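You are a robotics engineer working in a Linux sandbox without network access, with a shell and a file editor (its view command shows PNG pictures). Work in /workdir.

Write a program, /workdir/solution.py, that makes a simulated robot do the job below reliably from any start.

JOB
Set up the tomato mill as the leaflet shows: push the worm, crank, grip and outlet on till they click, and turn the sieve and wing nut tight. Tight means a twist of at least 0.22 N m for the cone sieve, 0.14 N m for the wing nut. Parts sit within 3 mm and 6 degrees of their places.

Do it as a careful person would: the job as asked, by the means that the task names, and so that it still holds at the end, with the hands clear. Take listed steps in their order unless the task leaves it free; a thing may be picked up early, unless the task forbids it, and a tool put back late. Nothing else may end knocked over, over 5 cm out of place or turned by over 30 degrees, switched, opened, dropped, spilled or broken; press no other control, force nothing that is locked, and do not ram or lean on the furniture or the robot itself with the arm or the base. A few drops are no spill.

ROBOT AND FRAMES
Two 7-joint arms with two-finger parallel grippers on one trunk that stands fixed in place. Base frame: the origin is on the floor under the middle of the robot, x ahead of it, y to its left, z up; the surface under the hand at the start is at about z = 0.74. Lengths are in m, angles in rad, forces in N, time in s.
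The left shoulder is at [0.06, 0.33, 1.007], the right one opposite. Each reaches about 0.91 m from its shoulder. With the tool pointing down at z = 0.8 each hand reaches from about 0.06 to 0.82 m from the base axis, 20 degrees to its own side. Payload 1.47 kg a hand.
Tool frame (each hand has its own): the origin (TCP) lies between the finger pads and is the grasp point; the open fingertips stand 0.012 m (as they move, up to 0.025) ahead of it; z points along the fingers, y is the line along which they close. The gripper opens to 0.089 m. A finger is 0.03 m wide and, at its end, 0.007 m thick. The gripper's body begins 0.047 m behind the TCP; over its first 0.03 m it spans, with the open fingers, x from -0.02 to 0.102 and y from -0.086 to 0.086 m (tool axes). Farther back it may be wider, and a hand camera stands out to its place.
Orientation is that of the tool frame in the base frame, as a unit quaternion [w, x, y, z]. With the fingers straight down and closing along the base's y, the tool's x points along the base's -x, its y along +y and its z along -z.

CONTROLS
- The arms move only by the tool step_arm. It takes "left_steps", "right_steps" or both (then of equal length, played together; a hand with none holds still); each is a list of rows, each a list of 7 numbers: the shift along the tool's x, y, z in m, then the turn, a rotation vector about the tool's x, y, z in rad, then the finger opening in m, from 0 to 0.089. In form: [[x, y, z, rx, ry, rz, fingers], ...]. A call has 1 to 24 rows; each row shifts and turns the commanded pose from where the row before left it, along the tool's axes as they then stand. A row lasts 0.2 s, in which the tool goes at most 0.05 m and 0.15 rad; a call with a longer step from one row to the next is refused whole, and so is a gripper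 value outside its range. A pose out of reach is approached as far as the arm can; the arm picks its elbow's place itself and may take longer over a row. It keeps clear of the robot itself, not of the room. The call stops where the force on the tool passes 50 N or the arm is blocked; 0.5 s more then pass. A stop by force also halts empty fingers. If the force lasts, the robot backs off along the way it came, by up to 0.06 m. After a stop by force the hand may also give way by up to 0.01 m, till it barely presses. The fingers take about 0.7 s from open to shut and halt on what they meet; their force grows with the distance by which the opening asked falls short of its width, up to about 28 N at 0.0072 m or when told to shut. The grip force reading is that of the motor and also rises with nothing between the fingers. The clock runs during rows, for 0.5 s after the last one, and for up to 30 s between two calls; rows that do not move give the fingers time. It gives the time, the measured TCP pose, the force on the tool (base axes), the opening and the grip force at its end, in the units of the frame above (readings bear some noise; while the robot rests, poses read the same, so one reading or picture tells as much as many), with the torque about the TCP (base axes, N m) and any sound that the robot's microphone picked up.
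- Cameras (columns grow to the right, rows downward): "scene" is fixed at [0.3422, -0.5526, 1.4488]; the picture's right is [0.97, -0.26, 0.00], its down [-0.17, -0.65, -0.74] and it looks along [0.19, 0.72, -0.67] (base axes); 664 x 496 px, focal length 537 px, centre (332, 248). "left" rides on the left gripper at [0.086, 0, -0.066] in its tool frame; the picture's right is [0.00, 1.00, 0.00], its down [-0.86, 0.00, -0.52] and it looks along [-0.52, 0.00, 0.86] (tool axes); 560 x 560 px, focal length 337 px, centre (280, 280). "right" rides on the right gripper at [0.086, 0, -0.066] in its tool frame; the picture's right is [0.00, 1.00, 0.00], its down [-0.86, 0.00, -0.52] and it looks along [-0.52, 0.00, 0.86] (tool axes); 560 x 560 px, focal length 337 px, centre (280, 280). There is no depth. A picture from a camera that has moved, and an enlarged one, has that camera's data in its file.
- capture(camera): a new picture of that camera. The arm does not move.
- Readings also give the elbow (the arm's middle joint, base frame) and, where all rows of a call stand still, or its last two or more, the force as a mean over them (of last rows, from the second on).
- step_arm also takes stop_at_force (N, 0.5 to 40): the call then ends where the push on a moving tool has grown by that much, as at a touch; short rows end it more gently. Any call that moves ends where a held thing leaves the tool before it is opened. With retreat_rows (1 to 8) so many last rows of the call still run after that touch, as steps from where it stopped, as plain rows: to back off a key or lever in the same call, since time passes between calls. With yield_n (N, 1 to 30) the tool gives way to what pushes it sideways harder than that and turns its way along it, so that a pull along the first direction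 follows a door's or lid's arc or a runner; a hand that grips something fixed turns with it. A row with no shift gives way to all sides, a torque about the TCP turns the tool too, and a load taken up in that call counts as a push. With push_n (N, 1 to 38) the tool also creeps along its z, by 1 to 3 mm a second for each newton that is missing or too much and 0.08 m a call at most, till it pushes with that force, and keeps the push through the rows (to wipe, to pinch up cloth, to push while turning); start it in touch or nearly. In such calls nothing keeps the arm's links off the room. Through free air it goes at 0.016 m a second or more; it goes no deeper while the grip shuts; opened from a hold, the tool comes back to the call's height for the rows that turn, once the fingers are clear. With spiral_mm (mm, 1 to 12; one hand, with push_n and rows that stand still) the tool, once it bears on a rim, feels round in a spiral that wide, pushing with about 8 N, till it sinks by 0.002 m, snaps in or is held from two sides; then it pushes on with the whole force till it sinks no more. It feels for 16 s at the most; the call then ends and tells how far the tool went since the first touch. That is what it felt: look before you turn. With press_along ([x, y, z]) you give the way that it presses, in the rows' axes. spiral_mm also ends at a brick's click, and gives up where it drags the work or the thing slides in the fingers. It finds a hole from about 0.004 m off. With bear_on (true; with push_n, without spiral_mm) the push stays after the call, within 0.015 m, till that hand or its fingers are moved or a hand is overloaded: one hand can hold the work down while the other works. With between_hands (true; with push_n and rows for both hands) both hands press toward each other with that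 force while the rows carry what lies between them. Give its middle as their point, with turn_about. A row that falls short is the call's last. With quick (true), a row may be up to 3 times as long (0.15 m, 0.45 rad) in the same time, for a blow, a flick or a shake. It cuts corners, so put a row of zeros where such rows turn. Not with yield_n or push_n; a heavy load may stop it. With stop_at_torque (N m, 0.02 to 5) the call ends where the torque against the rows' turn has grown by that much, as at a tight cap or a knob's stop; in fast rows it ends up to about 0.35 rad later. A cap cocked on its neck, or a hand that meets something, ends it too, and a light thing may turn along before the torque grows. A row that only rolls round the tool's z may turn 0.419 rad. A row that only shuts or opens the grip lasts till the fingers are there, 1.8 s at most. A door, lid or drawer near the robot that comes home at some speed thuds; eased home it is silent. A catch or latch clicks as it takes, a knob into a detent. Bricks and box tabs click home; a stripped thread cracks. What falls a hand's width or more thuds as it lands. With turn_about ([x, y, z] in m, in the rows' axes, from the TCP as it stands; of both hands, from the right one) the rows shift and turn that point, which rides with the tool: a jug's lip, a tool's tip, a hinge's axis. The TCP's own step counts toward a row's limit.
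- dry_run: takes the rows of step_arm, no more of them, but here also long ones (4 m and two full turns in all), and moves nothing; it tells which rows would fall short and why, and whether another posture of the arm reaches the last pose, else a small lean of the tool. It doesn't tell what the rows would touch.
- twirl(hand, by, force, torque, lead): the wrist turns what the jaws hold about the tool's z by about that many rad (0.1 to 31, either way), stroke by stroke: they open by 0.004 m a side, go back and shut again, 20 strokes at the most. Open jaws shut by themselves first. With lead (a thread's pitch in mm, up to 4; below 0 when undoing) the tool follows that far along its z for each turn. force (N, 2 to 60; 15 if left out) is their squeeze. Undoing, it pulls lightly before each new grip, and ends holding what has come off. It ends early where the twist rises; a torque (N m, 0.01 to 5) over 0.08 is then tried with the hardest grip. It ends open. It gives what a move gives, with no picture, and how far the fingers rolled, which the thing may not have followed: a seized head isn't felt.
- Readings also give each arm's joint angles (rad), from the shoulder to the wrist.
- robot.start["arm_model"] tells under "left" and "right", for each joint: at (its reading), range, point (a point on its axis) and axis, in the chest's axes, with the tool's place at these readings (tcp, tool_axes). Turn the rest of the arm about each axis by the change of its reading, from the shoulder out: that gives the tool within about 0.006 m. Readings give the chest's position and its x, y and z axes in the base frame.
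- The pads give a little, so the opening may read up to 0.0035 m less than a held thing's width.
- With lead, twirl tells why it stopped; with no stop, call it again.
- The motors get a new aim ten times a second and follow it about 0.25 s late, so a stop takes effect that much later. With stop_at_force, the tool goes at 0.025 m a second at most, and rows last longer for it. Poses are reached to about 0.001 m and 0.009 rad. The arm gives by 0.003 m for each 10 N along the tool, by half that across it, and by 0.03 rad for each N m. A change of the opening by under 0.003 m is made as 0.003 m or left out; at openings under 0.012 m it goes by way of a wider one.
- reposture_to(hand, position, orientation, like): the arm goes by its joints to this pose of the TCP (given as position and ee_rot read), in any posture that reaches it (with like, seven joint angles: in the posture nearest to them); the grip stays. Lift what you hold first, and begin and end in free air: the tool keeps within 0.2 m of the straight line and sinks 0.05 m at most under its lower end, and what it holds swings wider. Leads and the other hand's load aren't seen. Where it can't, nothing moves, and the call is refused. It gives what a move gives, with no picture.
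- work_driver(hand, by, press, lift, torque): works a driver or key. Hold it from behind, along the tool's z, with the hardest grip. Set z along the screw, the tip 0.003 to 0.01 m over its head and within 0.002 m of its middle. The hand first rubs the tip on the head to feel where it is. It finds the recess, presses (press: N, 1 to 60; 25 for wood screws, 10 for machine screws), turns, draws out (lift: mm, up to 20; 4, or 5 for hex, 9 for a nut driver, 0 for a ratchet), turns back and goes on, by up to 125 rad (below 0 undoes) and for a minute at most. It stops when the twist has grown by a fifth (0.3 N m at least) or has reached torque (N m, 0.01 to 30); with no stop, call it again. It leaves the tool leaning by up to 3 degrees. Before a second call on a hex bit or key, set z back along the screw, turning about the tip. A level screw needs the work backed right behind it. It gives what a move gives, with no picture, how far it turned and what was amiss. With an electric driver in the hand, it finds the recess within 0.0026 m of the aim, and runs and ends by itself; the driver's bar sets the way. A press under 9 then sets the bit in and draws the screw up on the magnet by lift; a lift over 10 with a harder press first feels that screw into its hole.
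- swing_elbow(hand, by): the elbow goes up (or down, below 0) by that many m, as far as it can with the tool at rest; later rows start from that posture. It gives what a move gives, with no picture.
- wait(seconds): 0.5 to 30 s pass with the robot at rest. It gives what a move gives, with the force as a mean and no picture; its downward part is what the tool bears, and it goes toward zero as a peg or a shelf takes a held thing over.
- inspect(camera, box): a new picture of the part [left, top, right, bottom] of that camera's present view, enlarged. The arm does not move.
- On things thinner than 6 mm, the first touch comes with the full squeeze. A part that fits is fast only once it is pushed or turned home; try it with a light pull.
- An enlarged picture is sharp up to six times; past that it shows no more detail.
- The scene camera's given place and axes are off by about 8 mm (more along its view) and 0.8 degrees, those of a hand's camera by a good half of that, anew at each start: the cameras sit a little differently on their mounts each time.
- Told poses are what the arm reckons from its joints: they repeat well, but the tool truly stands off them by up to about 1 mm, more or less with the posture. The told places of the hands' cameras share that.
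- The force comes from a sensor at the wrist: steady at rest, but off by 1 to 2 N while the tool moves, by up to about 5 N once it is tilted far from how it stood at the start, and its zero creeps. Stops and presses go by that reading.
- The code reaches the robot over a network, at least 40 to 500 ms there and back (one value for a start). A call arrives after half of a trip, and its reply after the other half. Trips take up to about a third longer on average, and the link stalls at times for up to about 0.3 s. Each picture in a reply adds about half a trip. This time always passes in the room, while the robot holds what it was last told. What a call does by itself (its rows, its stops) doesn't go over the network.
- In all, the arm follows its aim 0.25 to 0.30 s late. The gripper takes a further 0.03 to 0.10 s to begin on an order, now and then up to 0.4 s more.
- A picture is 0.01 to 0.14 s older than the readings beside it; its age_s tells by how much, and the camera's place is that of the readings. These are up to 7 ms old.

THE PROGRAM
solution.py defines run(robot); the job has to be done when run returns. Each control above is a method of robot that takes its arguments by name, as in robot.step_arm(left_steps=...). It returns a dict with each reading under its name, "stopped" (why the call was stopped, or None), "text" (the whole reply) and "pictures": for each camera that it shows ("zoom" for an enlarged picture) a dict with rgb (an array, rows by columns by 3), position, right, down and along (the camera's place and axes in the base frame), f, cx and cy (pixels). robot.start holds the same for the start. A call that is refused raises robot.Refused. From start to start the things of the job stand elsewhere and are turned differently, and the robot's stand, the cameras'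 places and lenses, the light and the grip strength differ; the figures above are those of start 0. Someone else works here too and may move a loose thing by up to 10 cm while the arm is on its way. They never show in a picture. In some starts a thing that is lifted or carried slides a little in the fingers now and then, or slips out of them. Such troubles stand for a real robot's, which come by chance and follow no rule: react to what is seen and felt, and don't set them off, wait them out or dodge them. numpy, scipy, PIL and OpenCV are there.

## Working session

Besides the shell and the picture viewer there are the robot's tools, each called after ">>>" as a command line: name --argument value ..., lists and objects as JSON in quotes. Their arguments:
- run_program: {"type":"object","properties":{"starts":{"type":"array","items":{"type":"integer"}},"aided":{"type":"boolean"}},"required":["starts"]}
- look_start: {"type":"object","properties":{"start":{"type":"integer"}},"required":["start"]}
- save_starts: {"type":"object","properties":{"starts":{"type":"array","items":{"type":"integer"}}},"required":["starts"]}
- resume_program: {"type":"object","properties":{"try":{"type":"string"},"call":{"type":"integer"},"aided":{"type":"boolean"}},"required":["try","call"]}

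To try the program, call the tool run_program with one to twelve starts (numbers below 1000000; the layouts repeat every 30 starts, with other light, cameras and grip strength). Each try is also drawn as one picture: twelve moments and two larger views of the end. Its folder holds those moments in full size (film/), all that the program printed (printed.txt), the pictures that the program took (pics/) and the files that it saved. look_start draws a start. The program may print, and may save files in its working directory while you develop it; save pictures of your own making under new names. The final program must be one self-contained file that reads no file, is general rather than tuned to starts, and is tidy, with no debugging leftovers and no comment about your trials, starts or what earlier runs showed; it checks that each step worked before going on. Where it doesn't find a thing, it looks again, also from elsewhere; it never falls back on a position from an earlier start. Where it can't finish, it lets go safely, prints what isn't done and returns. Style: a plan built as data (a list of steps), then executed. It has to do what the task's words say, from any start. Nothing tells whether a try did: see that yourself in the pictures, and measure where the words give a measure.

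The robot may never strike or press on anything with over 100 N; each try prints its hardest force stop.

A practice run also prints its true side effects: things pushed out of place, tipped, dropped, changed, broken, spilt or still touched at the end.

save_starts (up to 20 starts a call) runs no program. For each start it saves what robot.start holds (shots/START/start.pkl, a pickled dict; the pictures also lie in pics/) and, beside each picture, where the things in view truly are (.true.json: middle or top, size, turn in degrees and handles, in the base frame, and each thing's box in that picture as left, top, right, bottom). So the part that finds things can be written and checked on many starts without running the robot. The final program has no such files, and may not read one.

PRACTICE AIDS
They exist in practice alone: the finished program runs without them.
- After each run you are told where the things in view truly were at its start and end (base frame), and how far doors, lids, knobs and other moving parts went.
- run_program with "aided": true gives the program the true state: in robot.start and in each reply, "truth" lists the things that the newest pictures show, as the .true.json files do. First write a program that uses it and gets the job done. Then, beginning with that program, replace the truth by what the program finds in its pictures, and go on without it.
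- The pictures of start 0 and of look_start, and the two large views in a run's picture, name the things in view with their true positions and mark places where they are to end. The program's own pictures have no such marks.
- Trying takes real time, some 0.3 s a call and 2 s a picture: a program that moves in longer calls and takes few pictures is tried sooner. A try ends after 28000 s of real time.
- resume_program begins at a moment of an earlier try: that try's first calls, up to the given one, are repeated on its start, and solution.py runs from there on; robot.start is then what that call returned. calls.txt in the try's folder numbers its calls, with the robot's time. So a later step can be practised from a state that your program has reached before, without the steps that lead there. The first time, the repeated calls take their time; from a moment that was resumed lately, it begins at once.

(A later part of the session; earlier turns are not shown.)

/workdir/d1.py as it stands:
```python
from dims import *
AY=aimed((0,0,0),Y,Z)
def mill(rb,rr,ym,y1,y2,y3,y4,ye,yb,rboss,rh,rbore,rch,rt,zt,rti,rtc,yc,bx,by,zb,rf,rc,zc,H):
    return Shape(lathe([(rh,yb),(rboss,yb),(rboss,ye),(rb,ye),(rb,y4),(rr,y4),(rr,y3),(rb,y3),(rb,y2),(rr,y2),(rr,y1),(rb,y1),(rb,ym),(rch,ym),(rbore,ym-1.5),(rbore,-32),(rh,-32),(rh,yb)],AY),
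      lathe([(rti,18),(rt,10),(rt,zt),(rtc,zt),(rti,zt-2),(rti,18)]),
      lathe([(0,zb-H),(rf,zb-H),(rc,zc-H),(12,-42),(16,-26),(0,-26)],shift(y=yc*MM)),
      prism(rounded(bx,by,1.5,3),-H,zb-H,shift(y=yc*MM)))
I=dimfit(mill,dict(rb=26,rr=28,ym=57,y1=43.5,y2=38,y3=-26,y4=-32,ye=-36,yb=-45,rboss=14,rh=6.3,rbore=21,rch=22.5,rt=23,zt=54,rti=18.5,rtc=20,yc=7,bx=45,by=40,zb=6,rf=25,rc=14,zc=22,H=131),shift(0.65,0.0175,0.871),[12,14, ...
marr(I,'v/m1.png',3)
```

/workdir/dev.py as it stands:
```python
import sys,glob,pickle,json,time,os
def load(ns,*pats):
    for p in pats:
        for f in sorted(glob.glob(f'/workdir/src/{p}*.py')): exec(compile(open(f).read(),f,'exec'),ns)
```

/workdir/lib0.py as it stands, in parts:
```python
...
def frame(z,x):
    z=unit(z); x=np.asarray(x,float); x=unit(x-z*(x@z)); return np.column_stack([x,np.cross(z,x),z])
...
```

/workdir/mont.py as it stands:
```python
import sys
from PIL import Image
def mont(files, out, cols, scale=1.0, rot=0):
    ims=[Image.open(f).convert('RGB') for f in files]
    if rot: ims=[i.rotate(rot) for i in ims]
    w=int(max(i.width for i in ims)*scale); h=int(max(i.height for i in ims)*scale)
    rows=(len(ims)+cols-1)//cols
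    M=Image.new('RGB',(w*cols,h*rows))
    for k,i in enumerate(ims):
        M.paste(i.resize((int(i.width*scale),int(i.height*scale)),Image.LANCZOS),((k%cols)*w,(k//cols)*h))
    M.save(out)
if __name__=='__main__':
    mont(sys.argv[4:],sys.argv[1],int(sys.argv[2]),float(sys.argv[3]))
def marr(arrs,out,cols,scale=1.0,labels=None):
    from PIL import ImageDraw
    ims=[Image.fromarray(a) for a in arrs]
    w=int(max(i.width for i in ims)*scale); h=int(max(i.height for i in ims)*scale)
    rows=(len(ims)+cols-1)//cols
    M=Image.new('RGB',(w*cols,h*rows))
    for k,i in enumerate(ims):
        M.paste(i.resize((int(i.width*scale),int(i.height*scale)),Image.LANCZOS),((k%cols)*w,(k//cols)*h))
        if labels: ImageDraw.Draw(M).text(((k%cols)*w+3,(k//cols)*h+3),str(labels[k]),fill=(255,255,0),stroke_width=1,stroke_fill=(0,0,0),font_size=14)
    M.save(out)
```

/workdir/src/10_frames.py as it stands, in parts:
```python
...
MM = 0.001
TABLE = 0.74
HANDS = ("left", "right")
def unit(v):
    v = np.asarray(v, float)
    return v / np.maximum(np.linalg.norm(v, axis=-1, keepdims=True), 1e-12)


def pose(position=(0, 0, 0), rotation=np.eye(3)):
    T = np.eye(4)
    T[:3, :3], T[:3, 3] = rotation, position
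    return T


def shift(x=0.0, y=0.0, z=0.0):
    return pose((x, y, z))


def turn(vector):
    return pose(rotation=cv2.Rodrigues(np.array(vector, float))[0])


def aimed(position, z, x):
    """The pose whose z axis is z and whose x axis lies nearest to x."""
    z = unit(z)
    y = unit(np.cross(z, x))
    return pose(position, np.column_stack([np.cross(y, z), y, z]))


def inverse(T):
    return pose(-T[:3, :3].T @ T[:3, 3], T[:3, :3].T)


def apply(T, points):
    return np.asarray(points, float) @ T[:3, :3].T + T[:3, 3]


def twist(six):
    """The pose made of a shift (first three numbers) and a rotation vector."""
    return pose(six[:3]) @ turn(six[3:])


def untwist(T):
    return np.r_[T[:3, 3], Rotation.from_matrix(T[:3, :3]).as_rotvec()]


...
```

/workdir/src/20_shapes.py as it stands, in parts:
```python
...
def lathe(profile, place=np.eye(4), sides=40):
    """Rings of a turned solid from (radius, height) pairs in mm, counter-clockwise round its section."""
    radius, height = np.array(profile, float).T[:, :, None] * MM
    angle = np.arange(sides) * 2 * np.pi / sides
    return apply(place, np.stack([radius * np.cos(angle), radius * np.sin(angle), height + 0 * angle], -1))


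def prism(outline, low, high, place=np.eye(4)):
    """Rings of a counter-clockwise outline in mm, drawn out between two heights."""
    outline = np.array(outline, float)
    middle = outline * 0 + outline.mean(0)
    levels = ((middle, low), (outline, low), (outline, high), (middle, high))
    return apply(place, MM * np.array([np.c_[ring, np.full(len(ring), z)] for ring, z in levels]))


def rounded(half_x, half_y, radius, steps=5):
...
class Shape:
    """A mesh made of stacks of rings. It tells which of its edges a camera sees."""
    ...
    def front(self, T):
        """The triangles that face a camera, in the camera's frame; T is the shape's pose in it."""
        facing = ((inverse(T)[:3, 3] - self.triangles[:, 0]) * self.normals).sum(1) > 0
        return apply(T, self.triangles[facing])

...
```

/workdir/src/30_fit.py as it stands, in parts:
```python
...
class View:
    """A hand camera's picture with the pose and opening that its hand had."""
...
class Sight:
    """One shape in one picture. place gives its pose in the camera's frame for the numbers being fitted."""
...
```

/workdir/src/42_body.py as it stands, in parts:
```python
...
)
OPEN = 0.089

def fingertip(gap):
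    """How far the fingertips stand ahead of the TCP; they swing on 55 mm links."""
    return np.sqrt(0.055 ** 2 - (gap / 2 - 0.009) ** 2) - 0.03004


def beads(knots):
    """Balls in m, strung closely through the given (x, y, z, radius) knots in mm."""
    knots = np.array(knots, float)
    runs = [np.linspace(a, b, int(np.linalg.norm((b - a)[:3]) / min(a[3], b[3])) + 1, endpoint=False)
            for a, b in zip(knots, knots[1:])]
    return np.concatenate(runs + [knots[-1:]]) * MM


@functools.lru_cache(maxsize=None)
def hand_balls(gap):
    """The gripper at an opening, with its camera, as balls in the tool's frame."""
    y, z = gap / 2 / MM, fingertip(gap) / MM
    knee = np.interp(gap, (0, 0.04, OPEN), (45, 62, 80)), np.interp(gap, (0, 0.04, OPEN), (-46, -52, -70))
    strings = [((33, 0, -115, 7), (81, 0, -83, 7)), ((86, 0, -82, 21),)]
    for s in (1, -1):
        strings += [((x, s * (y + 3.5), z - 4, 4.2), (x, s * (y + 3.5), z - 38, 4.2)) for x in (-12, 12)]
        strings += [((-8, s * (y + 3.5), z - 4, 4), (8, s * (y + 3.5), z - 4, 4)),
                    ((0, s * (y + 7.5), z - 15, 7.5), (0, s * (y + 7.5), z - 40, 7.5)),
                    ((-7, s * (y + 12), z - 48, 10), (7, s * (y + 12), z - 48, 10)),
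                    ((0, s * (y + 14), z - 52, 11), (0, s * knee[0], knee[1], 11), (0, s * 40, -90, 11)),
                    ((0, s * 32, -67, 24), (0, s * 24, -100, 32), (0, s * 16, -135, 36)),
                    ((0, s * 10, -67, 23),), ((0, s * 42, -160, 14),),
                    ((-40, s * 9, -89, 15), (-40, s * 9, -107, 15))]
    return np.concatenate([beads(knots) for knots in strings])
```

```bash
cd /workdir && cat runs/005_start0/log.txt | cut -c1-260 | head -60; python - <<'E'
import pickle
s=pickle.load(open('/workdir/shots/0/start.pkl','rb'))
print(s['arm_model']['left'])
for i in range(10):
    s=pickle.load(open(f'/workdir/shots/{i}/start.pkl','rb')); print(i,s['left_position'],s['right_position'],s['left_joint angles'],s['chest position'],s['chest axes'][0],s['pictures']['left']['f'])
E
python d1.py; grep -m3 -A3 reposture runs/005_start0/calls.txt | cut -c1-400
```

```text
grip 0.089 0.0889 0.0 0.9
grip 0.06 0.0601 0.0 2.5
grip 0.04 0.04 0.1 4.1
grip 0.025 0.0249 0.1 5.7
grip 0.01 0.0099 0.2 7.3
grip 0.0 0.0 22.5 8.9
grip 0.089 0.0889 0.1 10.9
left None dt 7.1 3.5 move 5.48 q [ 1.603  0.512 -1.705  1.866  0.461  1.624  2.916] dq [-0.011  0.036 -0.012 -0.004  0.029  0.018 -0.027] err [ 0.46  -0.2    0.129  3.968  0.794  0.502]
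    after wait [ 0.364 -0.2    0.104  3.717  0.794  2.487] [-0.1, 0.2, -0.1] [-0.04, -0.01, 0.01]
left None dt 3.4 1.1 move 0.69 q [ 1.436  0.629 -1.447  1.558  0.785  1.39   2.199] dq [-0.003  0.015 -0.01  -0.008  0.014  0.017 -0.009] err [-0.243 -0.359 -0.097  2.282  3.229  1.366]
    after wait [-0.07  -0.234 -0.03   1.42   1.435  1.452] [-0.4, -0.1, 0.0] [0.02, -0.06, 0.0]
left None dt 2.9 1.2 move 0.97 q [ 1.009  0.653 -1.22   1.667  1.279  1.479  1.218] dq [-0.033 -0.047  0.068  0.002 -0.05  -0.046  0.012] err [-0.086  0.199 -0.109  0.265  2.149 -0.099]
    after wait [-0.391  0.055  0.127 -0.166  2.629 -1.361] [-0.4, -0.1, 0.4] [0.05, -0.05, 0.03]
left None dt 2.2 0.8 move 0.31 q [ 0.67   0.75  -0.927  1.626  1.534  1.65   0.949] dq [ 0.025  0.018 -0.038  0.002  0.023  0.02   0.   ] err [-0.508 -0.3    0.299 -1.922  2.328 -0.556]
    after wait [-0.348 -0.4    0.045 -1.922  2.328 -0.556] [-0.5, -0.2, 0.5] [0.07, -0.05, 0.06]
left None dt 3.1 1.2 move 1.11 q [ 1.449  0.89  -1.74   1.541  1.062  1.629  2.058] dq [ 0.014 -0.033  0.023  0.007 -0.034 -0.03   0.017] err [-0.147 -0.953 -0.466 -4.509 -0.506 -4.264]
    after wait [ 0.095 -0.547 -0.208 -1.591  0.334 -1.873] [0.0, -0.2, 0.0] [0.02, -0.01, 0.0]
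left None dt 2.4 1.2 move 0.66 q [ 1.635  0.995 -1.893  1.931  0.922  1.628  2.73 ] dq [-0.003  0.01  -0.006  0.003  0.01   0.007 -0.002] err [ 0.3  0.3  0.3  4.  -2.  -6. ]
    after wait [ 0.   0.   0.4  2.   0.  -2. ] [0.3, -0.1, 0.0] [0.01, 0.05, 0.0]
right None dt 2.4 1.3 move 1.21 q [ 2.441 -0.762 -1.492  1.643 -0.807  1.33  -2.944] dq [ 0.006  0.001 -0.005 -0.004  0.001  0.003 -0.002] err [ 0.064 -0.283  0.724  0.681  4.349 -0.394]
    after wait [ 0.265 -0.283  0.364  2.199  0.681 -0.582] [0.1, -0.3, 0.1] [0.04, 0.03, 0.02]
right None dt 8.1 3.6 move 5.13 q [ 2.267 -1.155 -1.679  1.791 -0.524  0.77   2.191] dq [ 0.002  0.043 -0.026  0.008  0.065 -0.023 -0.042] err [ 0.095  0.07  -0.71   1.65  -2.669 -1.406]
    after wait [ 0.028  0.169 -0.785  3.007 -1.442 -2.005] [0.0, -0.9, -0.2] [0.13, 0.06, 0.02]
right None dt 2.5 0.9 move 0.5 q [ 1.849 -1.246 -1.207  2.115 -0.382  0.917  2.271] dq [-0.034  0.073 -0.009  0.009  0.092 -0.029 -0.068] err [-0.315  0.2   -0.497  6.157  0.21  -3.474]
    after wait [-0.247  0.3   -0.223 -0.158  0.21  -3.158] [0.3, -1.4, -0.3] [0.18, 0.09, 0.05]
left None dt 3.6 1.4 move 1.55 q [ 1.646  0.969 -1.884  1.933  0.902  1.608  1.172] dq [ 0.009 -0.027  0.01   0.001 -0.021 -0.016  0.01 ] err [ 0.     0.    -0.2    1.414 -1.414  2.829]
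    after wait [ 0.1    0.1   -0.3    2.829  0.     2.829] [0.2, -0.1, 0.2] [0.01, 0.02, 0.0]
grip 0.089 0.0889 0.1 61.0
grip 0.04 0.04 0.1 62.9
grip 0.0 0.0 22.0 64.7
left None dt 3.4 1.6 move 1.56 q [ 1.644  0.973 -1.885  1.933  0.905  1.611  2.741] dq [ 0.004 -0.006  0.     0.001 -0.003 -0.007  0.006] err [-0.3  0.3 -0.1  2.  -2.  -4. ]
    after wait [-0.3  0.2  0.   2.  -2.  -2. ] [-0.3, 0.0, 0.3] [0.0, -0.04, 0.0]
right None dt 2.5 1.2 move 0.36 q [ 1.563 -1.521 -0.974  2.478 -0.164  1.004  2.239] dq [-0.451  0.563  0.136 -0.026  0.738  0.137 -0.619] err [-0.085  0.373  0.445  2.684  0.175 -3.305]
    after wait [-0.421 -0.059 -0.095  2.684  0.175 -3.305] [0.1, -1.4, -0.2] [0.15, 0.08, -0.01]
{'at': [0.71873, -0.38781, -0.14294, 1.79367, -0.0548, 1.73014, -2.56389], 'range': [[-3.05433, 3.05433], [-2.02458, 2.05949], [-3.05433, 3.05433], [-0.05236, 3.15905], [-3.05433, 3.05433], [-1.65806, 3.10669], [-3.05433, 3.05433]], 'point': [[0.06, 0.33, 0.0], [0.06, 0.33, 0.0], [-0.0234, 0.403, 0.2712], [0.0177, 0.3769, 0.2909], [0.2929, 0.2027, 0.4222], [0.2929, 0.2027, 0.4222], [0.3567, 0.1611, 0.3253]], 'axis': [[0.0, 0.0, -1.0], [0.6585, 0.7526, 0.0], [0.2846, -0.249, -0.9257], [0.5525, 0.8318, -0.0539], [-0.827, 0.5389, -0.1604], [0.5459, 0.8378, 0.0002], [-0.0016, 0.0008, 1.0]], 'slides': [False, False, False, False, False, False, False], 'tcp': [0.357, 0.161, 0.1755], 'tool_axes': [[-1.0, -0.0002, -0.0016], [-0.0002, 1.0, -0.0008], [0.0016, -0.0008, -1.0]]}
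0 [0.3569, 0.1613, 1.1824] [0.36, -0.1548, 1.1857] [0.719, -0.387, -0.143, 1.794, -0.054, 1.73, -2.564] [0.0, 0.0, 1.007] [1.0, 0.0004, 0.0] 337.2
1 [0.3774, 0.5181, 1.1032] [0.3909, 0.0226, 1.1304] [-1.025, -0.396, 0.384, 2.007, 0.147, 1.504, 2.464] [0.0002, 0.0, 1.0069] [1.0, 0.0004, 0.0] 337.2
2 [0.3569, 0.2946, 1.1439] [0.3913, -0.0165, 1.1822] [0.983, -0.698, -0.513, 2.025, -0.326, 1.74, -2.621] [0.0001, 0.0002, 1.007] [1.0, 0.0004, 0.0] 337.2
3 [0.2978, 0.2545, 1.1825] [0.4608, -0.0392, 1.1156] [0.719, -0.693, -0.215, 1.983, -0.14, 1.836, -2.625] [0.0002, 0.0001, 1.0069] [1.0, 0.0, 0.0] 337.2
4 [0.3917, 0.247, 1.1115] [0.3863, -0.0634, 1.1583] [0.339, -0.447, -0.07, 2.054, -0.03, 1.534, -2.862] [-0.0001, -0.0, 1.0069] [1.0, 0.0004, 0.0] 337.2
5 [0.3558, 0.1644, 1.1823] [0.3793, -0.0972, 1.1674] [0.667, -0.393, -0.11, 1.801, -0.042, 1.731, -2.581] [0.0001, 0.0001, 1.007] [1.0, 0.0004, 0.0] 337.2
6 [0.4416, 0.4601, 1.144] [0.4605, -0.0429, 1.1062] [-1.499, -0.417, 0.888, 1.754, 0.321, 1.655, 2.515] [-0.0001, -0.0001, 1.007] [1.0, 0.0004, 0.0] 337.2
7 [0.3517, 0.1722, 1.1419] [0.3647, -0.1433, 1.1502] [0.525, -0.457, -0.021, 1.974, -0.009, 1.623, -2.634] [-0.0002, -0.0, 1.0071] [1.0, 0.0004, 0.0] 337.2
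8 [0.3615, 0.2897, 1.1034] [0.3184, -0.0321, 1.1599] [1.166, -0.806, -0.625, 2.143, -0.438, 1.688, -2.492] [-0.0, 0.0001, 1.0071] [1.0, 0.0, 0.0] 337.2
9 [0.3313, 0.2096, 1.1585] [0.3742, -0.1145, 1.0856] [0.309, -0.552, 0.07, 1.991, 0.035, 1.703, -2.768] [-0.0001, -0.0001, 1.0069] [1.0, 0.0004, 0.0] 337.2
mill {'rb': 26.01, 'rr': 28.01, 'ym': 56.02, 'y1': 42.9, 'y2': 37.41, 'y3': -26.07, 'y4': -32.9, 'ye': -37.83, 'yb': -45.98, 'rboss': 13.91, 'rh': 6.37, 'rbore': 21.21, 'rch': 20.84, 'rt': 22.53, 'zt': 55.11, 'rti': 17.66, 'rtc': 19.03, 'yc': 6.02, 'bx': 42.62, 'by': 39.07, 'zb': 7.43, 'rf': 26.01, 'rc': 14.08, 'zc': 20.21, 'H': 129.93} 
  pos [650.56  18.31 871.04] [ 0.09 -0.03  0.11] sup [0.72 0.74 0.8  0.78 0.82 0.82 0.72 0.74 0.75] cam [0.51 0.31 0.31 0.2  0.44 0.49 0.5  0.48 0.26]
20 18.0 s reposture_to
21 19.1 s wait
22 19.3 s capture
23 19.6 s inspect
--
28 22.5 s reposture_to
29 23.7 s wait
30 23.9 s capture
31 24.1 s inspect
--
33 26.6 s reposture_to
34 27.8 s wait
35 28.0 s capture
36 28.2 s inspect
```

```bash
cd /workdir && python - <<'E'
import pickle
from mont import *
I=[]
for i in range(10):
    s=pickle.load(open(f'shots/{i}/start.pkl','rb'))
    I+=[s['pictures'][h]['rgb'][::-1,::-1].copy() for h in('left','right')]
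marr(I[2:],'v/m1.png',6,0.56)
E
```

```text
(no output)
```

View /workdir/v/m1.png

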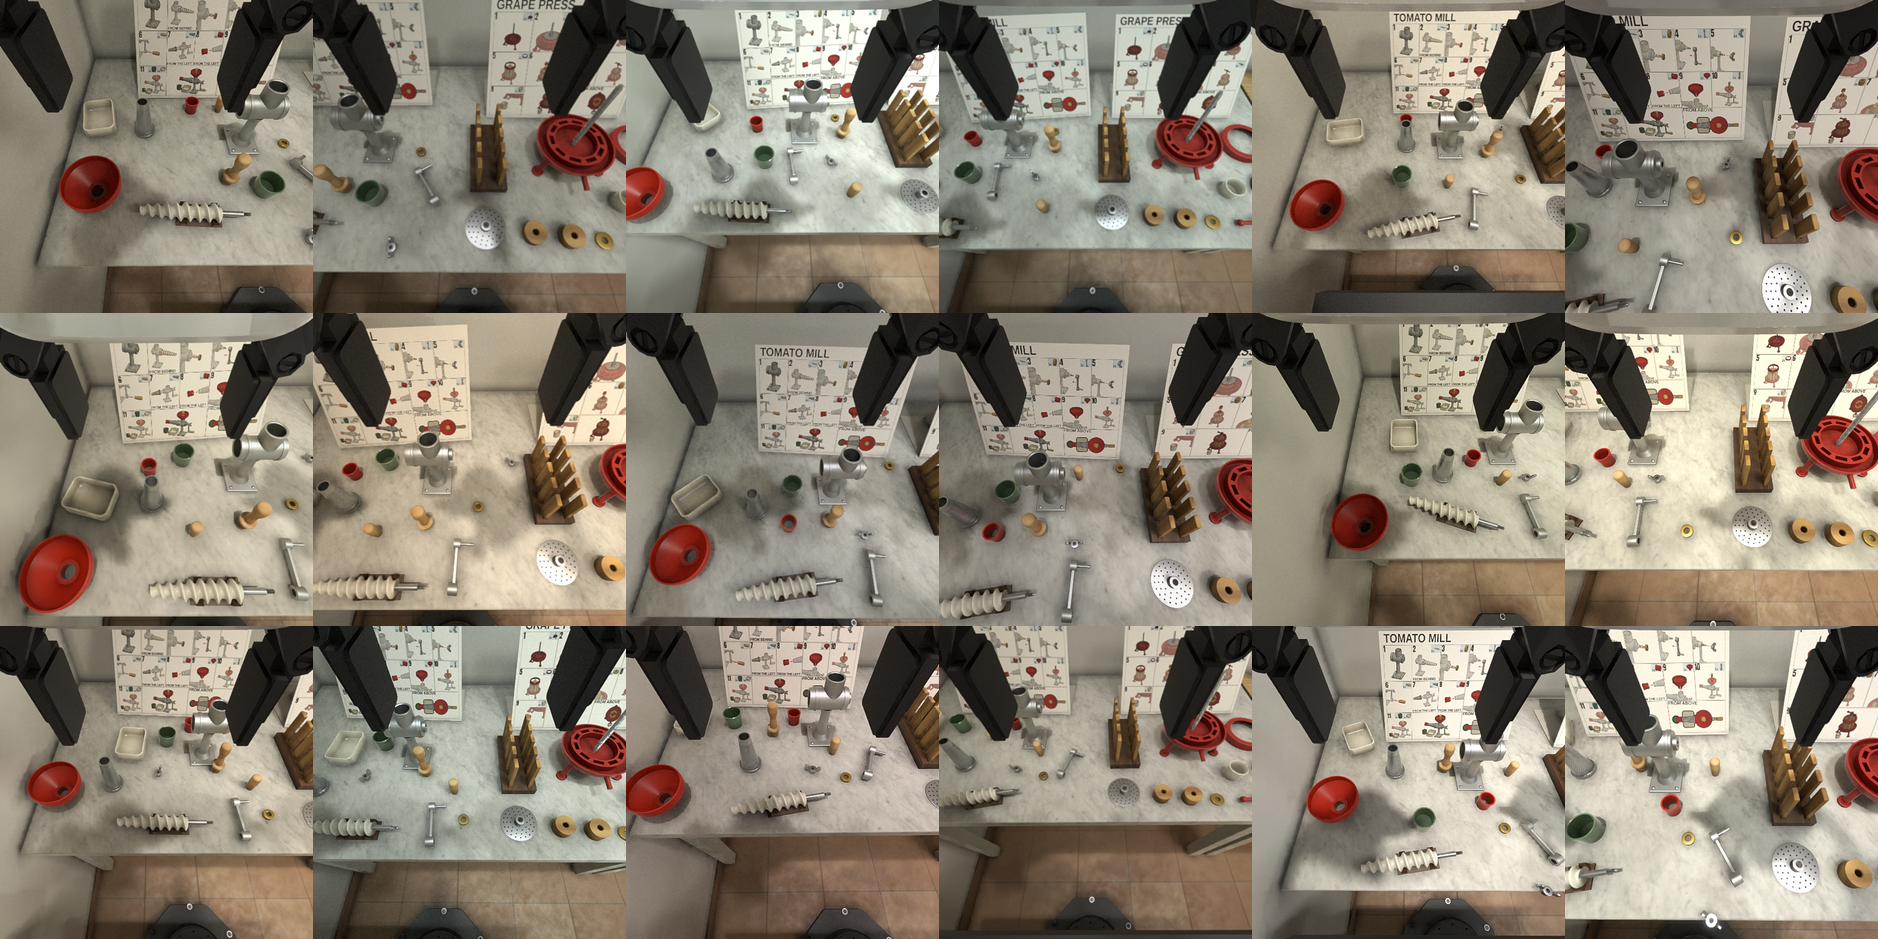

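```bash
cd /workdir && cat > src/25_parts.py <<'E'
# ---------------------------------------------------------------- the mill and its parts
# The mill's frame lies where the axes of barrel and throat cross: y along the barrel to its mouth, z up.
# A part's frame has z along its axis; each part goes to its seat against its own z. Sizes are in mm.

AXIS_HEIGHT = 0.130
MILL = Shape(
    lathe([(6.4, -46), (14, -46), (14, -38), (26, -38), (26, -33), (28, -33), (28, -26), (26, -26), (26, 37.2),
           (28, 37.2), (28, 43), (26, 43), (26, 56), (21.2, 56), (21.2, -32), (6.4, -32), (6.4, -46)],
          aimed((0, 0, 0), Y, Z)),
    lathe([(17.6, 18), (22.5, 10), (22.5, 55), (19, 55), (17.6, 53), (17.6, 18)]),
    lathe([(0, -122.6), (26, -122.6), (14, -110), (12, -42), (16, -26), (0, -26)], shift(y=0.006)),
    prism(rounded(42.6, 39, 1.5, 3), -130, -122.6, shift(y=0.006)))


def worm_shape():
    z = np.linspace(62, 233, 70)[:, None]
    round_it = np.arange(18) * 2 * np.pi / 18
    angle = round_it + 2 * np.pi * (z - 62) / 20.07
    crest, core = np.interp(z, (147.5, 233), (20.7, 11.4)), np.interp(z, (147.5, 233), (12.4, 6.85))
    radius = core + (crest - core) * (0.5 + 0.5 * np.cos(round_it)) ** 1.82 * np.minimum(1, 0.3 + (z - 62) / 3.5)
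    rings = np.stack([radius * np.cos(angle), radius * np.sin(angle), z + 0 * angle], -1) * MM
    return Shape(np.concatenate([rings[:1] * Z, rings, rings[-1:] * Z]),
                 lathe([(0, 0), (3.1, 0), (3.9, 0.8), (3.9, 16), (5.2, 16), (6, 16.8), (6, 62), (0, 62)], sides=24))


def crank_shape():
    return Shape(lathe([(6.3, 0), (12.5, 0), (12.5, 20), (6.3, 20), (6.3, 0)]),
                 prism([(10, -7.25), (80, -7.25), (80, 7.25), (10, 7.25)], 9, 15),
                 lathe([(0, 4.5), (12.5, 4.5), (12.5, 19.5), (4, 19.5), (4, 49.2), (3.2, 50), (0, 50)], shift(0.09)))


def nut_shape():
    wing = [(10, 4.5), (20.8, 11.5), (20.8, 23.5), (19.3, 25), (12.4, 25), (8.9, 14.3)]
    return Shape(lathe([(4.35, 0), (9.7, 0), (9.7, 14.5), (4.35, 14.5), (4.35, 0)]),
                 *[prism(wing, -1.8, 1.8, aimed((0, 0, 0), -side * Y, side * X)) for side in (1, -1)])


def dish_shape():
    levels = ((2, 0, 0), (2, 0, 1), (1, 1, 1), (0, 36, 1), (3.6, 36, 1), (4.6, 4, 1), (4.6, 4, 0))
    return Shape(MM * np.array([np.c_[rounded(42.4 - inset, 57.3 - inset, 14.7 - inset) * width, np.full(20, z)]
                                for inset, z, width in levels]))


def turned_shape(*profile):
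    return Shape(lathe(profile + profile[:1] * (profile[0][0] > 0)))


def dome(radius, top):
    """The rounded end of a wooden part."""
    return (radius, top - 6), (radius - 0.8, top - 3), (radius - 3, top - 0.8), (radius - 6, top), (0, top)


def seat(y, z, along, across=-Z):
    return aimed((0, y * MM, z * MM), along, across)


@dataclass(eq=False)
class Part:
    name: str
    shape: Shape
    colour: tuple       # red against green and green against blue, beside the counter's
    seat: np.ndarray    # its pose on the mill
    travel: float       # how far it slides to its seat
    sides: int          # how often it looks the same in a turn about its axis; 0 if it is round
    ups: tuple          # the directions that can point up where it rests, the usual one first


STEEL, WHITE, RED, WOOD = (0.0, 0.0), (0.03, 0.08), (1.0, 0.15), (0.27, 0.45)
WORM = Part("worm", worm_shape(), WHITE, seat(-93, 0, Y), 0.149, 0, (X,))
BUSH = Part("bush", turned_shape((7.4, 0), (14, 0), (14, 10), (7.4, 10), (6.4, 9), (6.4, 1)),
            (0.2, 0.7), seat(-46, 0, -Y), 0.047, 0, (Z, X))
CRANK = Part("crank", crank_shape(), STEEL, seat(-56.3, 0, -Y), 0.037, 1, (Y, -Y, Z - 0.05 * X))
NUT = Part("wing nut", nut_shape(), STEEL, seat(-76.6, 0, -Y), 0.0165, 2, (Z, Y))
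GRIP = Part("grip", turned_shape((0, 30), (4.3, 30), (4.3, 0), (10, 0), (12.5, 31), *dome(12.5, 57)),
            WOOD, seat(-77, -90, -Y), 0.0295, 0, (Z, X, -Z))
SIEVE = Part("sieve", turned_shape((26.4, 0), (29.7, 0), (29.7, 12), (24, 12), (24, 16), (14.8, 98), (14.5, 109),
                                   (11.8, 109), (21.2, 16), (21.2, 9), (26.4, 9)),
             STEEL, seat(47, 0, Y), 0.093, 0, (Z, X - 0.157 * Z))
OUTLET = Part("outlet", turned_shape((15.3, 0), (18.5, 0), (18.5, 21.5), (21, 38), (17.5, 38), (15.3, 21.5)),
              RED, seat(146.5, 0, Y), 0.010, 0, (Z, X + 0.066 * Z, -Z))
HOPPER = Part("hopper", turned_shape((14.4, 0), (17.2, 0), (17.2, 14), (20.5, 14), (61.3, 55.5), (61.3, 76),
                                     (58.3, 76), (58.3, 58), (22, 22), (14.4, 22)),
              RED, seat(0, 41, Z, X), 0.014, 0, (Z, X + 0.795 * Z, -Z))
PUSHER = Part("pusher", turned_shape((0, 0), (13.2, 0), (13.2, 27.5), (19, 27.5), (19, 35.5), (11, 35.5), (9, 68.5),
                                     (14, 91), *dome(14, 113)),
              WOOD, seat(0, 35.5, Z, X), 0.082, 0, (Z, X - 0.07 * Z))
DISH = Part("dish", dish_shape(), WHITE, seat(102.7, -130, Z, Y), 0.0, 2, (Z,))
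CUP = Part("cup", turned_shape((0, 0), (24.5, 0), (28, 45.5), (25, 45.5), (21.5, 3), (0, 3)),
           (-0.3, 0.3), seat(187.7, -130, Z, X), 0.0, 0, (Z, X + 0.077 * Z, -Z))
PARTS = (HOPPER, OUTLET, CUP, PUSHER, GRIP, BUSH, SIEVE, DISH, WORM, CRANK, NUT)


def resting(part, up, height=None):
    """The part's pose where it rests with its middle over the origin; its z axis leans toward x."""
    T = inverse(aimed((0, 0, 0), up, X if abs(unit(up)[2]) > 0.9 else Z))
    middle = apply(T, part.shape.middle)
    lift = -apply(T, part.shape.corners)[:, 2].min() if height is None else height - middle[2]
    return shift(-middle[0], -middle[1], TABLE + lift) @ T


E
cat > /tmp/p.py <<'E'
s=open('/workdir/src/42_body.py').read()
i=s.index('OPEN = 0.089'); j=s.index('def beads')
open('/workdir/src/42_body.py','w').write(s[:i]+'\n\n'+s[j:])
open('/workdir/src/27_hand.py','w').write('''# ---------------------------------------------------------------- the gripper and its camera

CAMERA = aimed((0.0864, 0, -0.0667), (-0.517, 0, 0.856), Y)
'''+s[i:j]+'''@functools.lru_cache(maxsize=None)
def fingers(gap):
    """Pads, plates and ribs of both fingers in the tool's frame."""
    solids = []
    for side in (1, -1):
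        tip = aimed((0, side * gap / 2, fingertip(gap)), side * Y, -side * X)
        solids += [prism(rounded(15, 19, 3) - (0, 19.8), 0, 2, tip), prism(rounded(16, 20, 4) - (0, 20), 2, 7, tip),
                   prism(rounded(8, 22, 6) - (0, 30.5), 7, 14, tip)]
    return Shape(*solids)


@functools.lru_cache(maxsize=None)
def knuckles(gap):
    """The rest of the gripper that its camera sees, drawn generously."""
    y, z = gap / 2 / MM, fingertip(gap) / MM
    return Shape(prism(rounded(24, 86, 8), -100, -45),
                 *[prism(rounded(17, 14, 3) + (0, side * (y + 11)), -50, z - 38) for side in (1, -1)],
                 *[prism(rounded(12, 24, 3) + (0, side * (y + 20)), -50, z - 46) for side in (1, -1)])


''')
E
python /tmp/p.py; python d3.py | tail -8; python d2.py
```

```text
  pos [658.89 298.76 741.83] [ 0.02 -0.14 -0.52] sup [0.76 0.68 0.59 0.57] cam [0.27 0.16 0.1  0.09]
fingers {'pw': 14.75, 'pz': 1.51, 'pr_': 3.7, 'y1': 0.05, 'w': 15.12, 'r': 3.85, 'y2': 7.02, 'L': 41.65, 'rw': 9.0, 'rz': 8.85, 'rr': 3.88, 'y3': 13.79} 
  pos [ 501.02  197.97 1000.67] [ 0.   -0.06  0.1 ] sup [0.77 0.77 0.56] cam [0.16 0.16 0.32]
fingers {'pw': 15.99, 'pz': -0.37, 'pr_': 3.76, 'y1': 1.74, 'w': 15.93, 'r': 3.87, 'y2': 3.45, 'L': 39.12, 'rw': 7.85, 'rz': 8.95, 'rr': 5.34, 'y3': 13.99} 
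  pos [ 500.81  196.19 1000.12] [ 0.09 -0.02 -0.01] sup [0.75 0.58] cam [0.2 0.2]
[ 357.   161.2 1182.5]
fingers {'pw': 14.66, 'pz': 0.76, 'pr_': 3.54, 'y1': 2.04, 'w': 15.74, 'r': 3.69, 'y2': 7.04, 'L': 39.9, 'rw': 7.59, 'rz': 7.82, 'rr': 5.9, 'y3': 14.04} 
  pos [ 357.25  160.75 1183.94] [ 0.1  -0.04  0.01] sup [0.8  0.71 0.81 0.78 0.78 0.27] cam [0. 0. 0. 0. 0. 0.]
(np.float64(0.7344251728613646), 120, 1)
worm {'z1': 15.75, 'z2': 58.99, 'L': 232.91, 'rt': 3.88, 'rs': 6.06, 'ro': 20.89, 'rc': 12.51, 'zt': 147.1, 'ro2': 11.5, 'rc2': 6.78, 'pitch': 1.11, 'power': 1.87, 'ramp': 4.98} 
  pos [427.34  55.03 766.19] [ 0.07  0.   -0.04] sup [0.59 0.66 0.63 0.65] cam [0.08 0.1  0.11 0.28]
crank {'rh': 12.48, 'lh': 19.61, 'ri': 6.28, 'za': 11.98, 'ta': 2.77, 'wa': 7.27, 'rb': 12.44, 'zb0': 4.53, 'zb1': 19.28, 'rp': 3.99, 'zp': 49.61, 'D': 90.12} 
  pos [461.28  11.73 753.42] [ 0.79 -0.05 -0.17] sup [0.81 0.81 0.75 0.89 0.7 ] cam [0.26 0.21 0.14 0.14 0.18]
nut {'r': 9.64, 'h': 14.47, 'ri': 4.35, 't': 1.81, 'x1': 10.21, 'z1': 4.5, 'x2': 20.79, 'z2': 11.54, 'z3': 23.0, 'x4': 12.44, 'zt': 24.93, 'x5': 8.88, 'z5': 14.3} 
  pos [ 376.89 -179.75  740.06] [-0.01 -0.06  0.3 ] sup [0.77 0.81 0.82] cam [0.05 0.27 0.23]
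bush {'r': 13.82, 'h': 9.96, 'ri': 6.38, 'rc': 7.37, 'zc': 1.03} 
  pos [ 642.87 -153.85  740.85] [0.09 0.18 0.03] sup [0.94 0.94 0.79] cam [0.12 0.16 0.2 ]
grip {'r0': 9.94, 'r1': 12.52, 'z1': 30.73, 'r2': 12.51, 'f': 5.93, 'h': 56.83} 
  pos [ 706.5  -130.99  740.59] [0.   0.01 0.31] sup [0.96 0.94 0.83] cam [0.16 0.27 0.19]
pusher {'r0': 13.18, 'z0': 27.9, 'rc': 18.89, 'z1': 35.74, 'r1': 10.95, 'r2': 9.06, 'z2': 68.85, 'r3': 13.96, 'z3': 91.33, 'f': 6.2, 'h': 112.34} 
  pos [ 498.31 -119.56  740.  ] [ 0.05  0.03 -1.64] sup [0.83 0.79 0.74 0.69 0.62] cam [0.37 0.21 0.18 0.15 0.03]
sieve {'rf': 29.45, 'zf': 13.5, 'r1': 24.0, 'z1': 16.53, 'r2': 14.79, 'z2': 99.76, 'r3': 14.5, 'h': 111.02, 'ri': 11.71} 
  pos [515.27 238.91 739.63] [ 0.19 -0.01  1.3 ] sup [0.77 0.89 0.85 0.69] cam [0.08 0.16 0.02 0.14]
outlet {'r0': 18.49, 'z1': 21.58, 'r1': 21.03, 'h': 37.93, 'ri': 17.46, 'rj': 15.51} 
  pos [632.71 140.55 740.3 ] [ 0.11 -0.04 -1.34] sup [0.96 0.97 0.92] cam [0.18 0.5  0.43]
hopper {'r0': 17.08, 'z0': 10.65, 'r1': 60.97, 'z1': 55.06, 'h': 75.38, 'ri': 58.22, 'zi': 57.74, 'rk': 22.07, 'zk': 22.03, 'rb': 14.38} 
  pos [436.83 390.52 741.16] [-0.12  0.07 -1.62] sup [0.92 0.86 0.87 0.77 0.82] cam [0.29 0.3  0.11 0.13 0.21]
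cup {'r0': 24.42, 'r1': 28.04, 'h': 46.15, 'ri': 24.95, 'zb': 2.36} 
  pos [721.65 121.53 741.89] [ 0.08 -0.1   2.55] sup [0.9  0.82 0.76 0.76] cam [0.22 0.16 0.16 0.2 ]
dish {'a': 41.54, 'b': 56.25, 'r': 11.14, 's': -0.21, 'h': 36.35, 't': 0.81} 
  pos [660.94 299.27 740.11] [-0.17 -0.06 -0.6 ] sup [0.7  0.57 0.42] cam [0.16 0.12 0.09]
```

```bash
cd /workdir && python - <<'E'
from dev import *
load(globals(),'00','10','2','30')
np.set_printoptions(precision=2,suppress=True,linewidth=200)
for i in range(10):
    s=pickle.load(open(f'shots/{i}/start.pkl','rb'))
    ch=pose(s['chest position'],np.array(s['chest axes']).T)
    for h in HANDS:
        p=s['pictures'][h]; m=s['arm_model'][h]; q=s[h+'_ee_rot']
        T=ch@aimed(m['tcp'],m['tool_axes'][2],m['tool_axes'][0]); T2=pose(s[h+'_position'],Rotation.from_quat(np.roll(q,-1)).as_matrix())
        C=aimed(p['position'],p['along'],p['right'])
        print(i,h,untwist(inverse(T@CAMERA)@C)*1000,untwist(inverse(T2@CAMERA)@C)*1000,p['f'],p['cx'],p['cy'])
print({k:v for k,v in p.items() if k!='rgb'})
A,cal=pickle.load(open('surv.pkl','rb'))
D=[]
for h,n,p,r in A:
    if h in HANDS and n=='full':
        T2=pose(r[h+'_position'],Rotation.from_quat(np.roll(r[h+'_ee_rot'],-1)).as_matrix()); M=inverse(T2)@aimed(p['position'],p['along'],p['right']); D.append(np.r_[M[:3,3],M[:3,2],M[:3,0]]*1000)
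print(np.median(D,0),np.std(D,0))
E
```

```text
0 left [-0.04  0.18 -0.17  0.21  0.47  1.87] [-0.2   0.31 -0.25  0.61  0.1   0.94] 337.2 280.0 280.0
0 right [-0.85 -0.31  0.4   0.09  0.64  1.53] [-1.   -0.48  0.41  0.09  0.4   1.15] 337.2 280.0 280.0
1 left [-0.11 -0.02 -0.8  -0.32  1.11 -1.88] [-0.33  0.48 -0.73  0.78  0.87 -1.68] 337.2 280.0 280.0
1 right [-0.86 -1.41 -0.39 -0.33  0.84 -1.59] [-0.82 -1.31 -0.29  0.47  1.07 -1.57] 337.2 280.0 280.0
2 left [-0.25 -0.04 -0.27 -0.48 -1.17  0.08] [-0.03 -0.02 -0.36 -0.58 -1.63  0.85] 337.2 280.0 280.0
2 right [ 0.64 -0.13  0.83 -0.2  -1.09  0.22] [ 0.8  -0.02  0.81 -0.5  -0.3  -0.12] 337.2 280.0 280.0
3 left [-0.07  0.   -0.58 -0.72  0.63 -0.5 ] [-0.1   0.17 -0.48 -0.72  0.6  -1.22] 337.2 280.0 280.0
3 right [-0.8   0.22  0.69 -1.04  0.69 -0.22] [-0.74  0.23  0.92 -2.13  0.72 -1.25] 337.2 280.0 280.0
4 left [-0.15  0.15 -0.54  0.46  0.93 -0.15] [-0.03  0.26 -0.43  1.16  1.07 -0.77] 337.2 280.0 280.0
4 right [ 1.06 -0.33  0.35  0.61  0.38 -0.38] [ 1.27 -0.46  0.19  0.31 -0.13 -0.1 ] 337.2 280.0 280.0
5 left [ 0.07 -0.19 -0.43  0.3  -0.79 -0.33] [ 0.15 -0.29 -0.29 -0.49 -1.87  0.3 ] 337.2 280.0 280.0
5 right [-0.44 -1.24  0.06 -0.12 -0.55 -0.26] [-0.23 -1.08  0.05 -0.22 -0.29 -0.69] 337.2 280.0 280.0
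6 left [ 0.06  0.17  0.    0.78 -1.24 -0.47] [-0.1   0.29 -0.03  1.78 -1.1  -1.09] 337.2 280.0 280.0
6 right [-0.53 -0.12  0.83  0.51 -1.51 -0.79] [-0.63 -0.11  0.75  1.31 -1.73 -0.81] 337.2 280.0 280.0
7 left [ 0.17  0.17 -0.07 -1.15 -1.34 -0.64] [ 0.27 -0.02 -0.36 -1.75 -1.64  0.23] 337.2 280.0 280.0
7 right [ 0.52 -0.87  0.19 -1.21 -1.61 -0.76] [ 0.4  -1.11  0.23 -1.91 -1.2  -1.44] 337.2 280.0 280.0
8 left [-0.09  0.22 -0.48  0.57 -0.07  0.12] [-0.16  0.12 -0.66 -0.52  0.18  1.44] 337.2 280.0 280.0
8 right [0.21 0.71 1.22 0.4  0.14 0.05] [ 0.2   0.65  1.18 -0.7  -0.   -0.5 ] 337.2 280.0 280.0
9 left [ 0.06  0.24 -0.28 -1.34  0.55 -0.5 ] [ 0.03  0.07 -0.31 -0.94  0.79 -1.28] 337.2 280.0 280.0
9 right [ 0.73 -0.32  0.48 -1.23  0.41 -0.41] [ 0.77 -0.58  0.58 -1.53  0.46 -0.5 ] 337.2 280.0 280.0
{'position': array([ 0.29, -0.11,  1.15]), 'right': array([-0.,  1.,  0.]), 'down': array([0.86, 0.  , 0.52]), 'along': array([ 0.52,  0.  , -0.86]), 'f': 337.2, 'cx': 280.0, 'cy': 280.0, 'age_s': 0.03}
[  86.73   -0.01  -66.69 -517.66   -0.53  855.59   -0.91 1000.     -0.13] [0.51 0.48 0.31 1.49 1.24 0.9  1.31 0.   1.16]
```

```bash
cd /workdir && cat > c1.py <<'E'
from dev import *
load(globals(),'00','10','2','30')
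from mont import *
np.set_printoptions(precision=2,suppress=True,linewidth=200)
A,cal=pickle.load(open('surv.pkl','rb'))
def tool(i):
    h,n,p,r=A[i]; return pose(r[h+'_position'],Rotation.from_quat(np.roll(r[h+'_ee_rot'],-1)).as_matrix())
def camt(i):
    h,n,p,r=A[i]; return aimed(p['position'],p['along'],p['right'])@inverse(CAMERA)
for i,(h,n,p,r) in enumerate(A):
    if h in HANDS and n in('full','fingers'): print(i,h,tool(i)[:3,3],(camt(i)[:3,3]-tool(i)[:3,3])*1000,untwist(camt(i)@inverse(tool(i)))[3:]*1000)
idx=[10,12,14,23,25,27,48,50,70,73,76,81,86]
for src in (tool,camt):
    V=[View(A[i][2],A[i][0],src(i),0.089) for i in idx]
    sp=np.r_[[.005]*3+[.01]*3,[.005]*3+[.01]*3,[.005,.005,.001,1e-4,1e-4,.01],np.tile([.0007]*3+[.0005]*3,len(V))]
    def pl(k,v):
        o=6*HANDS.index(v.hand)
        return lambda x: inverse(pose(x[18+6*k:21+6*k])@v.tool@turn(x[21+6*k:24+6*k])@CAMERA@twist(cal[v.hand])@twist(x[o:o+6]))@shift(.6505,.0183,.870)@twist(x[12:18])
    S=[Sight(v,MILL,pl(k,v),fingers(.089).front(inverse(CAMERA))) for k,v in enumerate(V)]
    t=time.time(); x,s=fit(S,sp,(4,3,2,1,.7)); print(src.__name__,s,time.time()-t); print(x.reshape(-1,6)*1000); print(x[18:].reshape(-1,6).std(0)*1000)
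E
python c1.py
```

```text
0 left [0.64 0.15 1.03] [0.05 0.11 0.17] [ 0.45 -1.45 -1.05]
3 left [0.54 0.2  1.02] [-0.2   0.19  0.96] [-0.14 -1.3  -1.05]
9 left [0.57 0.16 1.02] [-0.35 -0.07  0.52] [ 2.13  0.17 -0.23]
11 left [0.57 0.04 1.07] [-0.48 -2.41  1.16] [-0.66 -3.63 -5.26]
13 left [0.38 0.1  0.94] [ 0.24 -0.38  0.48] [1.79 0.54 0.01]
21 left [0.39 0.13 0.95] [ 0.07 -0.26 -0.02] [ 1.93 -0.94 -1.48]
22 left [0.5  0.13 1.02] [ 0.42 -0.07 -0.07] [ 0.92 -0.38 -1.07]
24 left [0.5  0.13 1.02] [ 0.39 -0.32  0.39] [ 0.47 -0.41 -1.  ]
26 left [0.5  0.13 1.02] [ 0.05 -0.08  0.28] [ 1.69  2.31 -2.36]
28 left [0.51 0.12 1.02] [-0.02 -0.01  0.11] [ 2.09  1.12 -2.21]
29 left [0.5  0.13 1.02] [0.11 0.3  0.2 ] [ 3.64  1.64 -0.03]
30 right [ 0.54 -0.1   0.96] [-0.   -0.64 -0.22] [ 1.35 -0.72 -1.59]
34 right [ 0.36 -0.1   0.91] [-0.19 -1.33 -0.2 ] [ 1.65  1.86 -1.75]
40 right [ 0.43 -0.17  1.01] [ 0.11 -0.6  -0.36] [ 1.19 -1.05 -2.17]
41 right [ 0.44 -0.14  0.95] [ 0.73 -0.69 -0.  ] [-1.98 -1.56 -2.37]
47 right [ 0.44 -0.14  0.95] [ 0.09 -0.56 -0.32] [ 1.3  -1.05 -1.56]
49 right [ 0.56 -0.04  1.05] [-1.37 -0.59 -0.82] [-1.17 -2.33  1.6 ]
51 left [0.36 0.16 1.18] [-0.01 -0.26  0.22] [ 0.54  0.61 -1.08]
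53 left [0.36 0.16 1.18] [ 0.1  -0.14  0.33] [ 0.58  0.47 -0.95]
55 left [0.36 0.16 1.18] [ 0.1  -0.15  0.33] [ 0.49  0.47 -1.  ]
57 left [0.36 0.16 1.18] [ 0.1  -0.14  0.33] [ 0.58  0.47 -0.95]
59 left [0.36 0.16 1.18] [ 0.1  -0.15  0.33] [ 0.49  0.47 -1.  ]
61 left [0.36 0.16 1.18] [-0.01 -0.14  0.22] [ 0.58  0.61 -0.95]
63 left [0.47 0.25 1.01] [-0.26 -0.09  0.28] [ 2.28  0.5  -0.4 ]
69 left [0.59 0.09 1.05] [ 0.05 -0.08 -0.01] [-0.11  0.49 -0.15]
72 left [0.63 0.14 0.98] [-0.25 -0.38  0.12] [ 1.21 -0.95 -1.17]
75 left [0.64 0.14 0.93] [ 0.13 -0.35  0.11] [ 0.77  0.56 -0.62]
78 left [0.58 0.1  1.06] [-0.01 -0.1   0.18] [ 1.56 -1.24  0.35]
80 right [ 0.57 -0.06  1.06] [ 0.22 -0.85 -0.25] [ 2.68 -1.01 -2.13]
85 right [ 0.63 -0.09  0.95] [ 0.28 -0.18 -0.44] [1.44 0.46 0.46]
88 right [ 0.5  -0.12  1.11] [-0.08 -0.38 -0.4 ] [ 1.42 -0.68 -1.27]
91 right [ 0.5  -0.12  1.11] [-0.08 -0.38 -0.31] [ 2.55  0.56 -0.57]
93 right [ 0.5  -0.12  1.11] [-0.09 -0.38 -0.31] [ 2.55  0.46 -0.57]
95 right [ 0.5  -0.12  1.11] [-0.08 -0.38 -0.31] [ 2.55  0.56 -0.57]
97 right [ 0.5  -0.12  1.11] [-0.08 -0.38 -0.31] [ 2.55  0.56 -0.57]
99 right [ 0.34 -0.14  1.15] [ 0.23 -0.3  -0.54] [2.72 0.65 0.06]
tool 0.7585776783946082 3.441617488861084
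[[ 0.83 -1.23  0.7   0.6  -5.21  1.57]
 [ 1.38 -1.45  0.36 -1.35 -1.34 -1.42]
 [-0.66  0.44 -0.19 -0.   -0.   -0.99]
 [-0.17  0.74 -0.18 -0.07  0.14 -0.03]
 [ 0.63 -2.19  0.24  0.27 -0.23  0.12]
 [-0.28  0.94 -0.21 -0.26  0.07  0.06]
 [ 0.06  0.41 -0.29 -0.05  0.09 -0.  ]
 [ 0.07 -0.06  0.36  0.06 -0.04  0.01]
 [-0.4   0.15 -0.26  0.02  0.06  0.03]
 [-0.21 -0.03 -0.07 -0.02  0.01 -0.01]
 [-0.55 -0.25  0.05  0.23  0.16 -0.1 ]
 [ 0.09 -0.07  0.16  0.1  -0.13 -0.06]
 [ 0.06 -0.21 -0.1  -0.03  0.   -0.04]
 [ 0.19  0.03  0.09 -0.04  0.05 -0.08]
 [ 0.27  0.    0.34 -0.21 -0.15  0.12]
 [ 0.25  0.54 -0.03  0.   -0.02 -0.01]]
[0.31 0.72 0.21 0.14 0.11 0.07]
camt 0.7624873587461124 2.893195629119873
[[ 1.37 -0.74  0.66  1.02 -5.85  1.23]
 [ 1.35 -0.07  0.17  0.69 -0.9  -0.4 ]
 [-0.34  0.15  0.25  0.   -0.01 -2.16]
 [ 0.14 -0.16  0.06  0.08  0.06  0.08]
 [ 0.16 -0.39 -0.37  0.   -0.04  0.03]
 [-0.21  0.57 -0.17 -0.13  0.05  0.02]
 [-0.12 -0.01  0.01  0.05  0.04  0.01]
 [-0.33  0.07 -0.07  0.04  0.03  0.02]
 [-0.01  0.02 -0.05  0.01 -0.01 -0.01]
 [-0.35  0.06 -0.05 -0.03  0.01 -0.03]
 [ 0.06  0.07  0.34  0.04 -0.02  0.02]
 [ 0.05 -0.28  0.34  0.03 -0.14 -0.01]
 [ 0.26 -0.14 -0.06 -0.04 -0.02 -0.06]
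 [ 0.08  0.04  0.07 -0.03  0.02 -0.06]
 [-0.14 -0.07  0.07 -0.03  0.01  0.03]
 [ 0.4   0.23 -0.24  0.02  0.   -0.01]]
[0.21 0.23 0.19 0.05 0.05 0.04]
```

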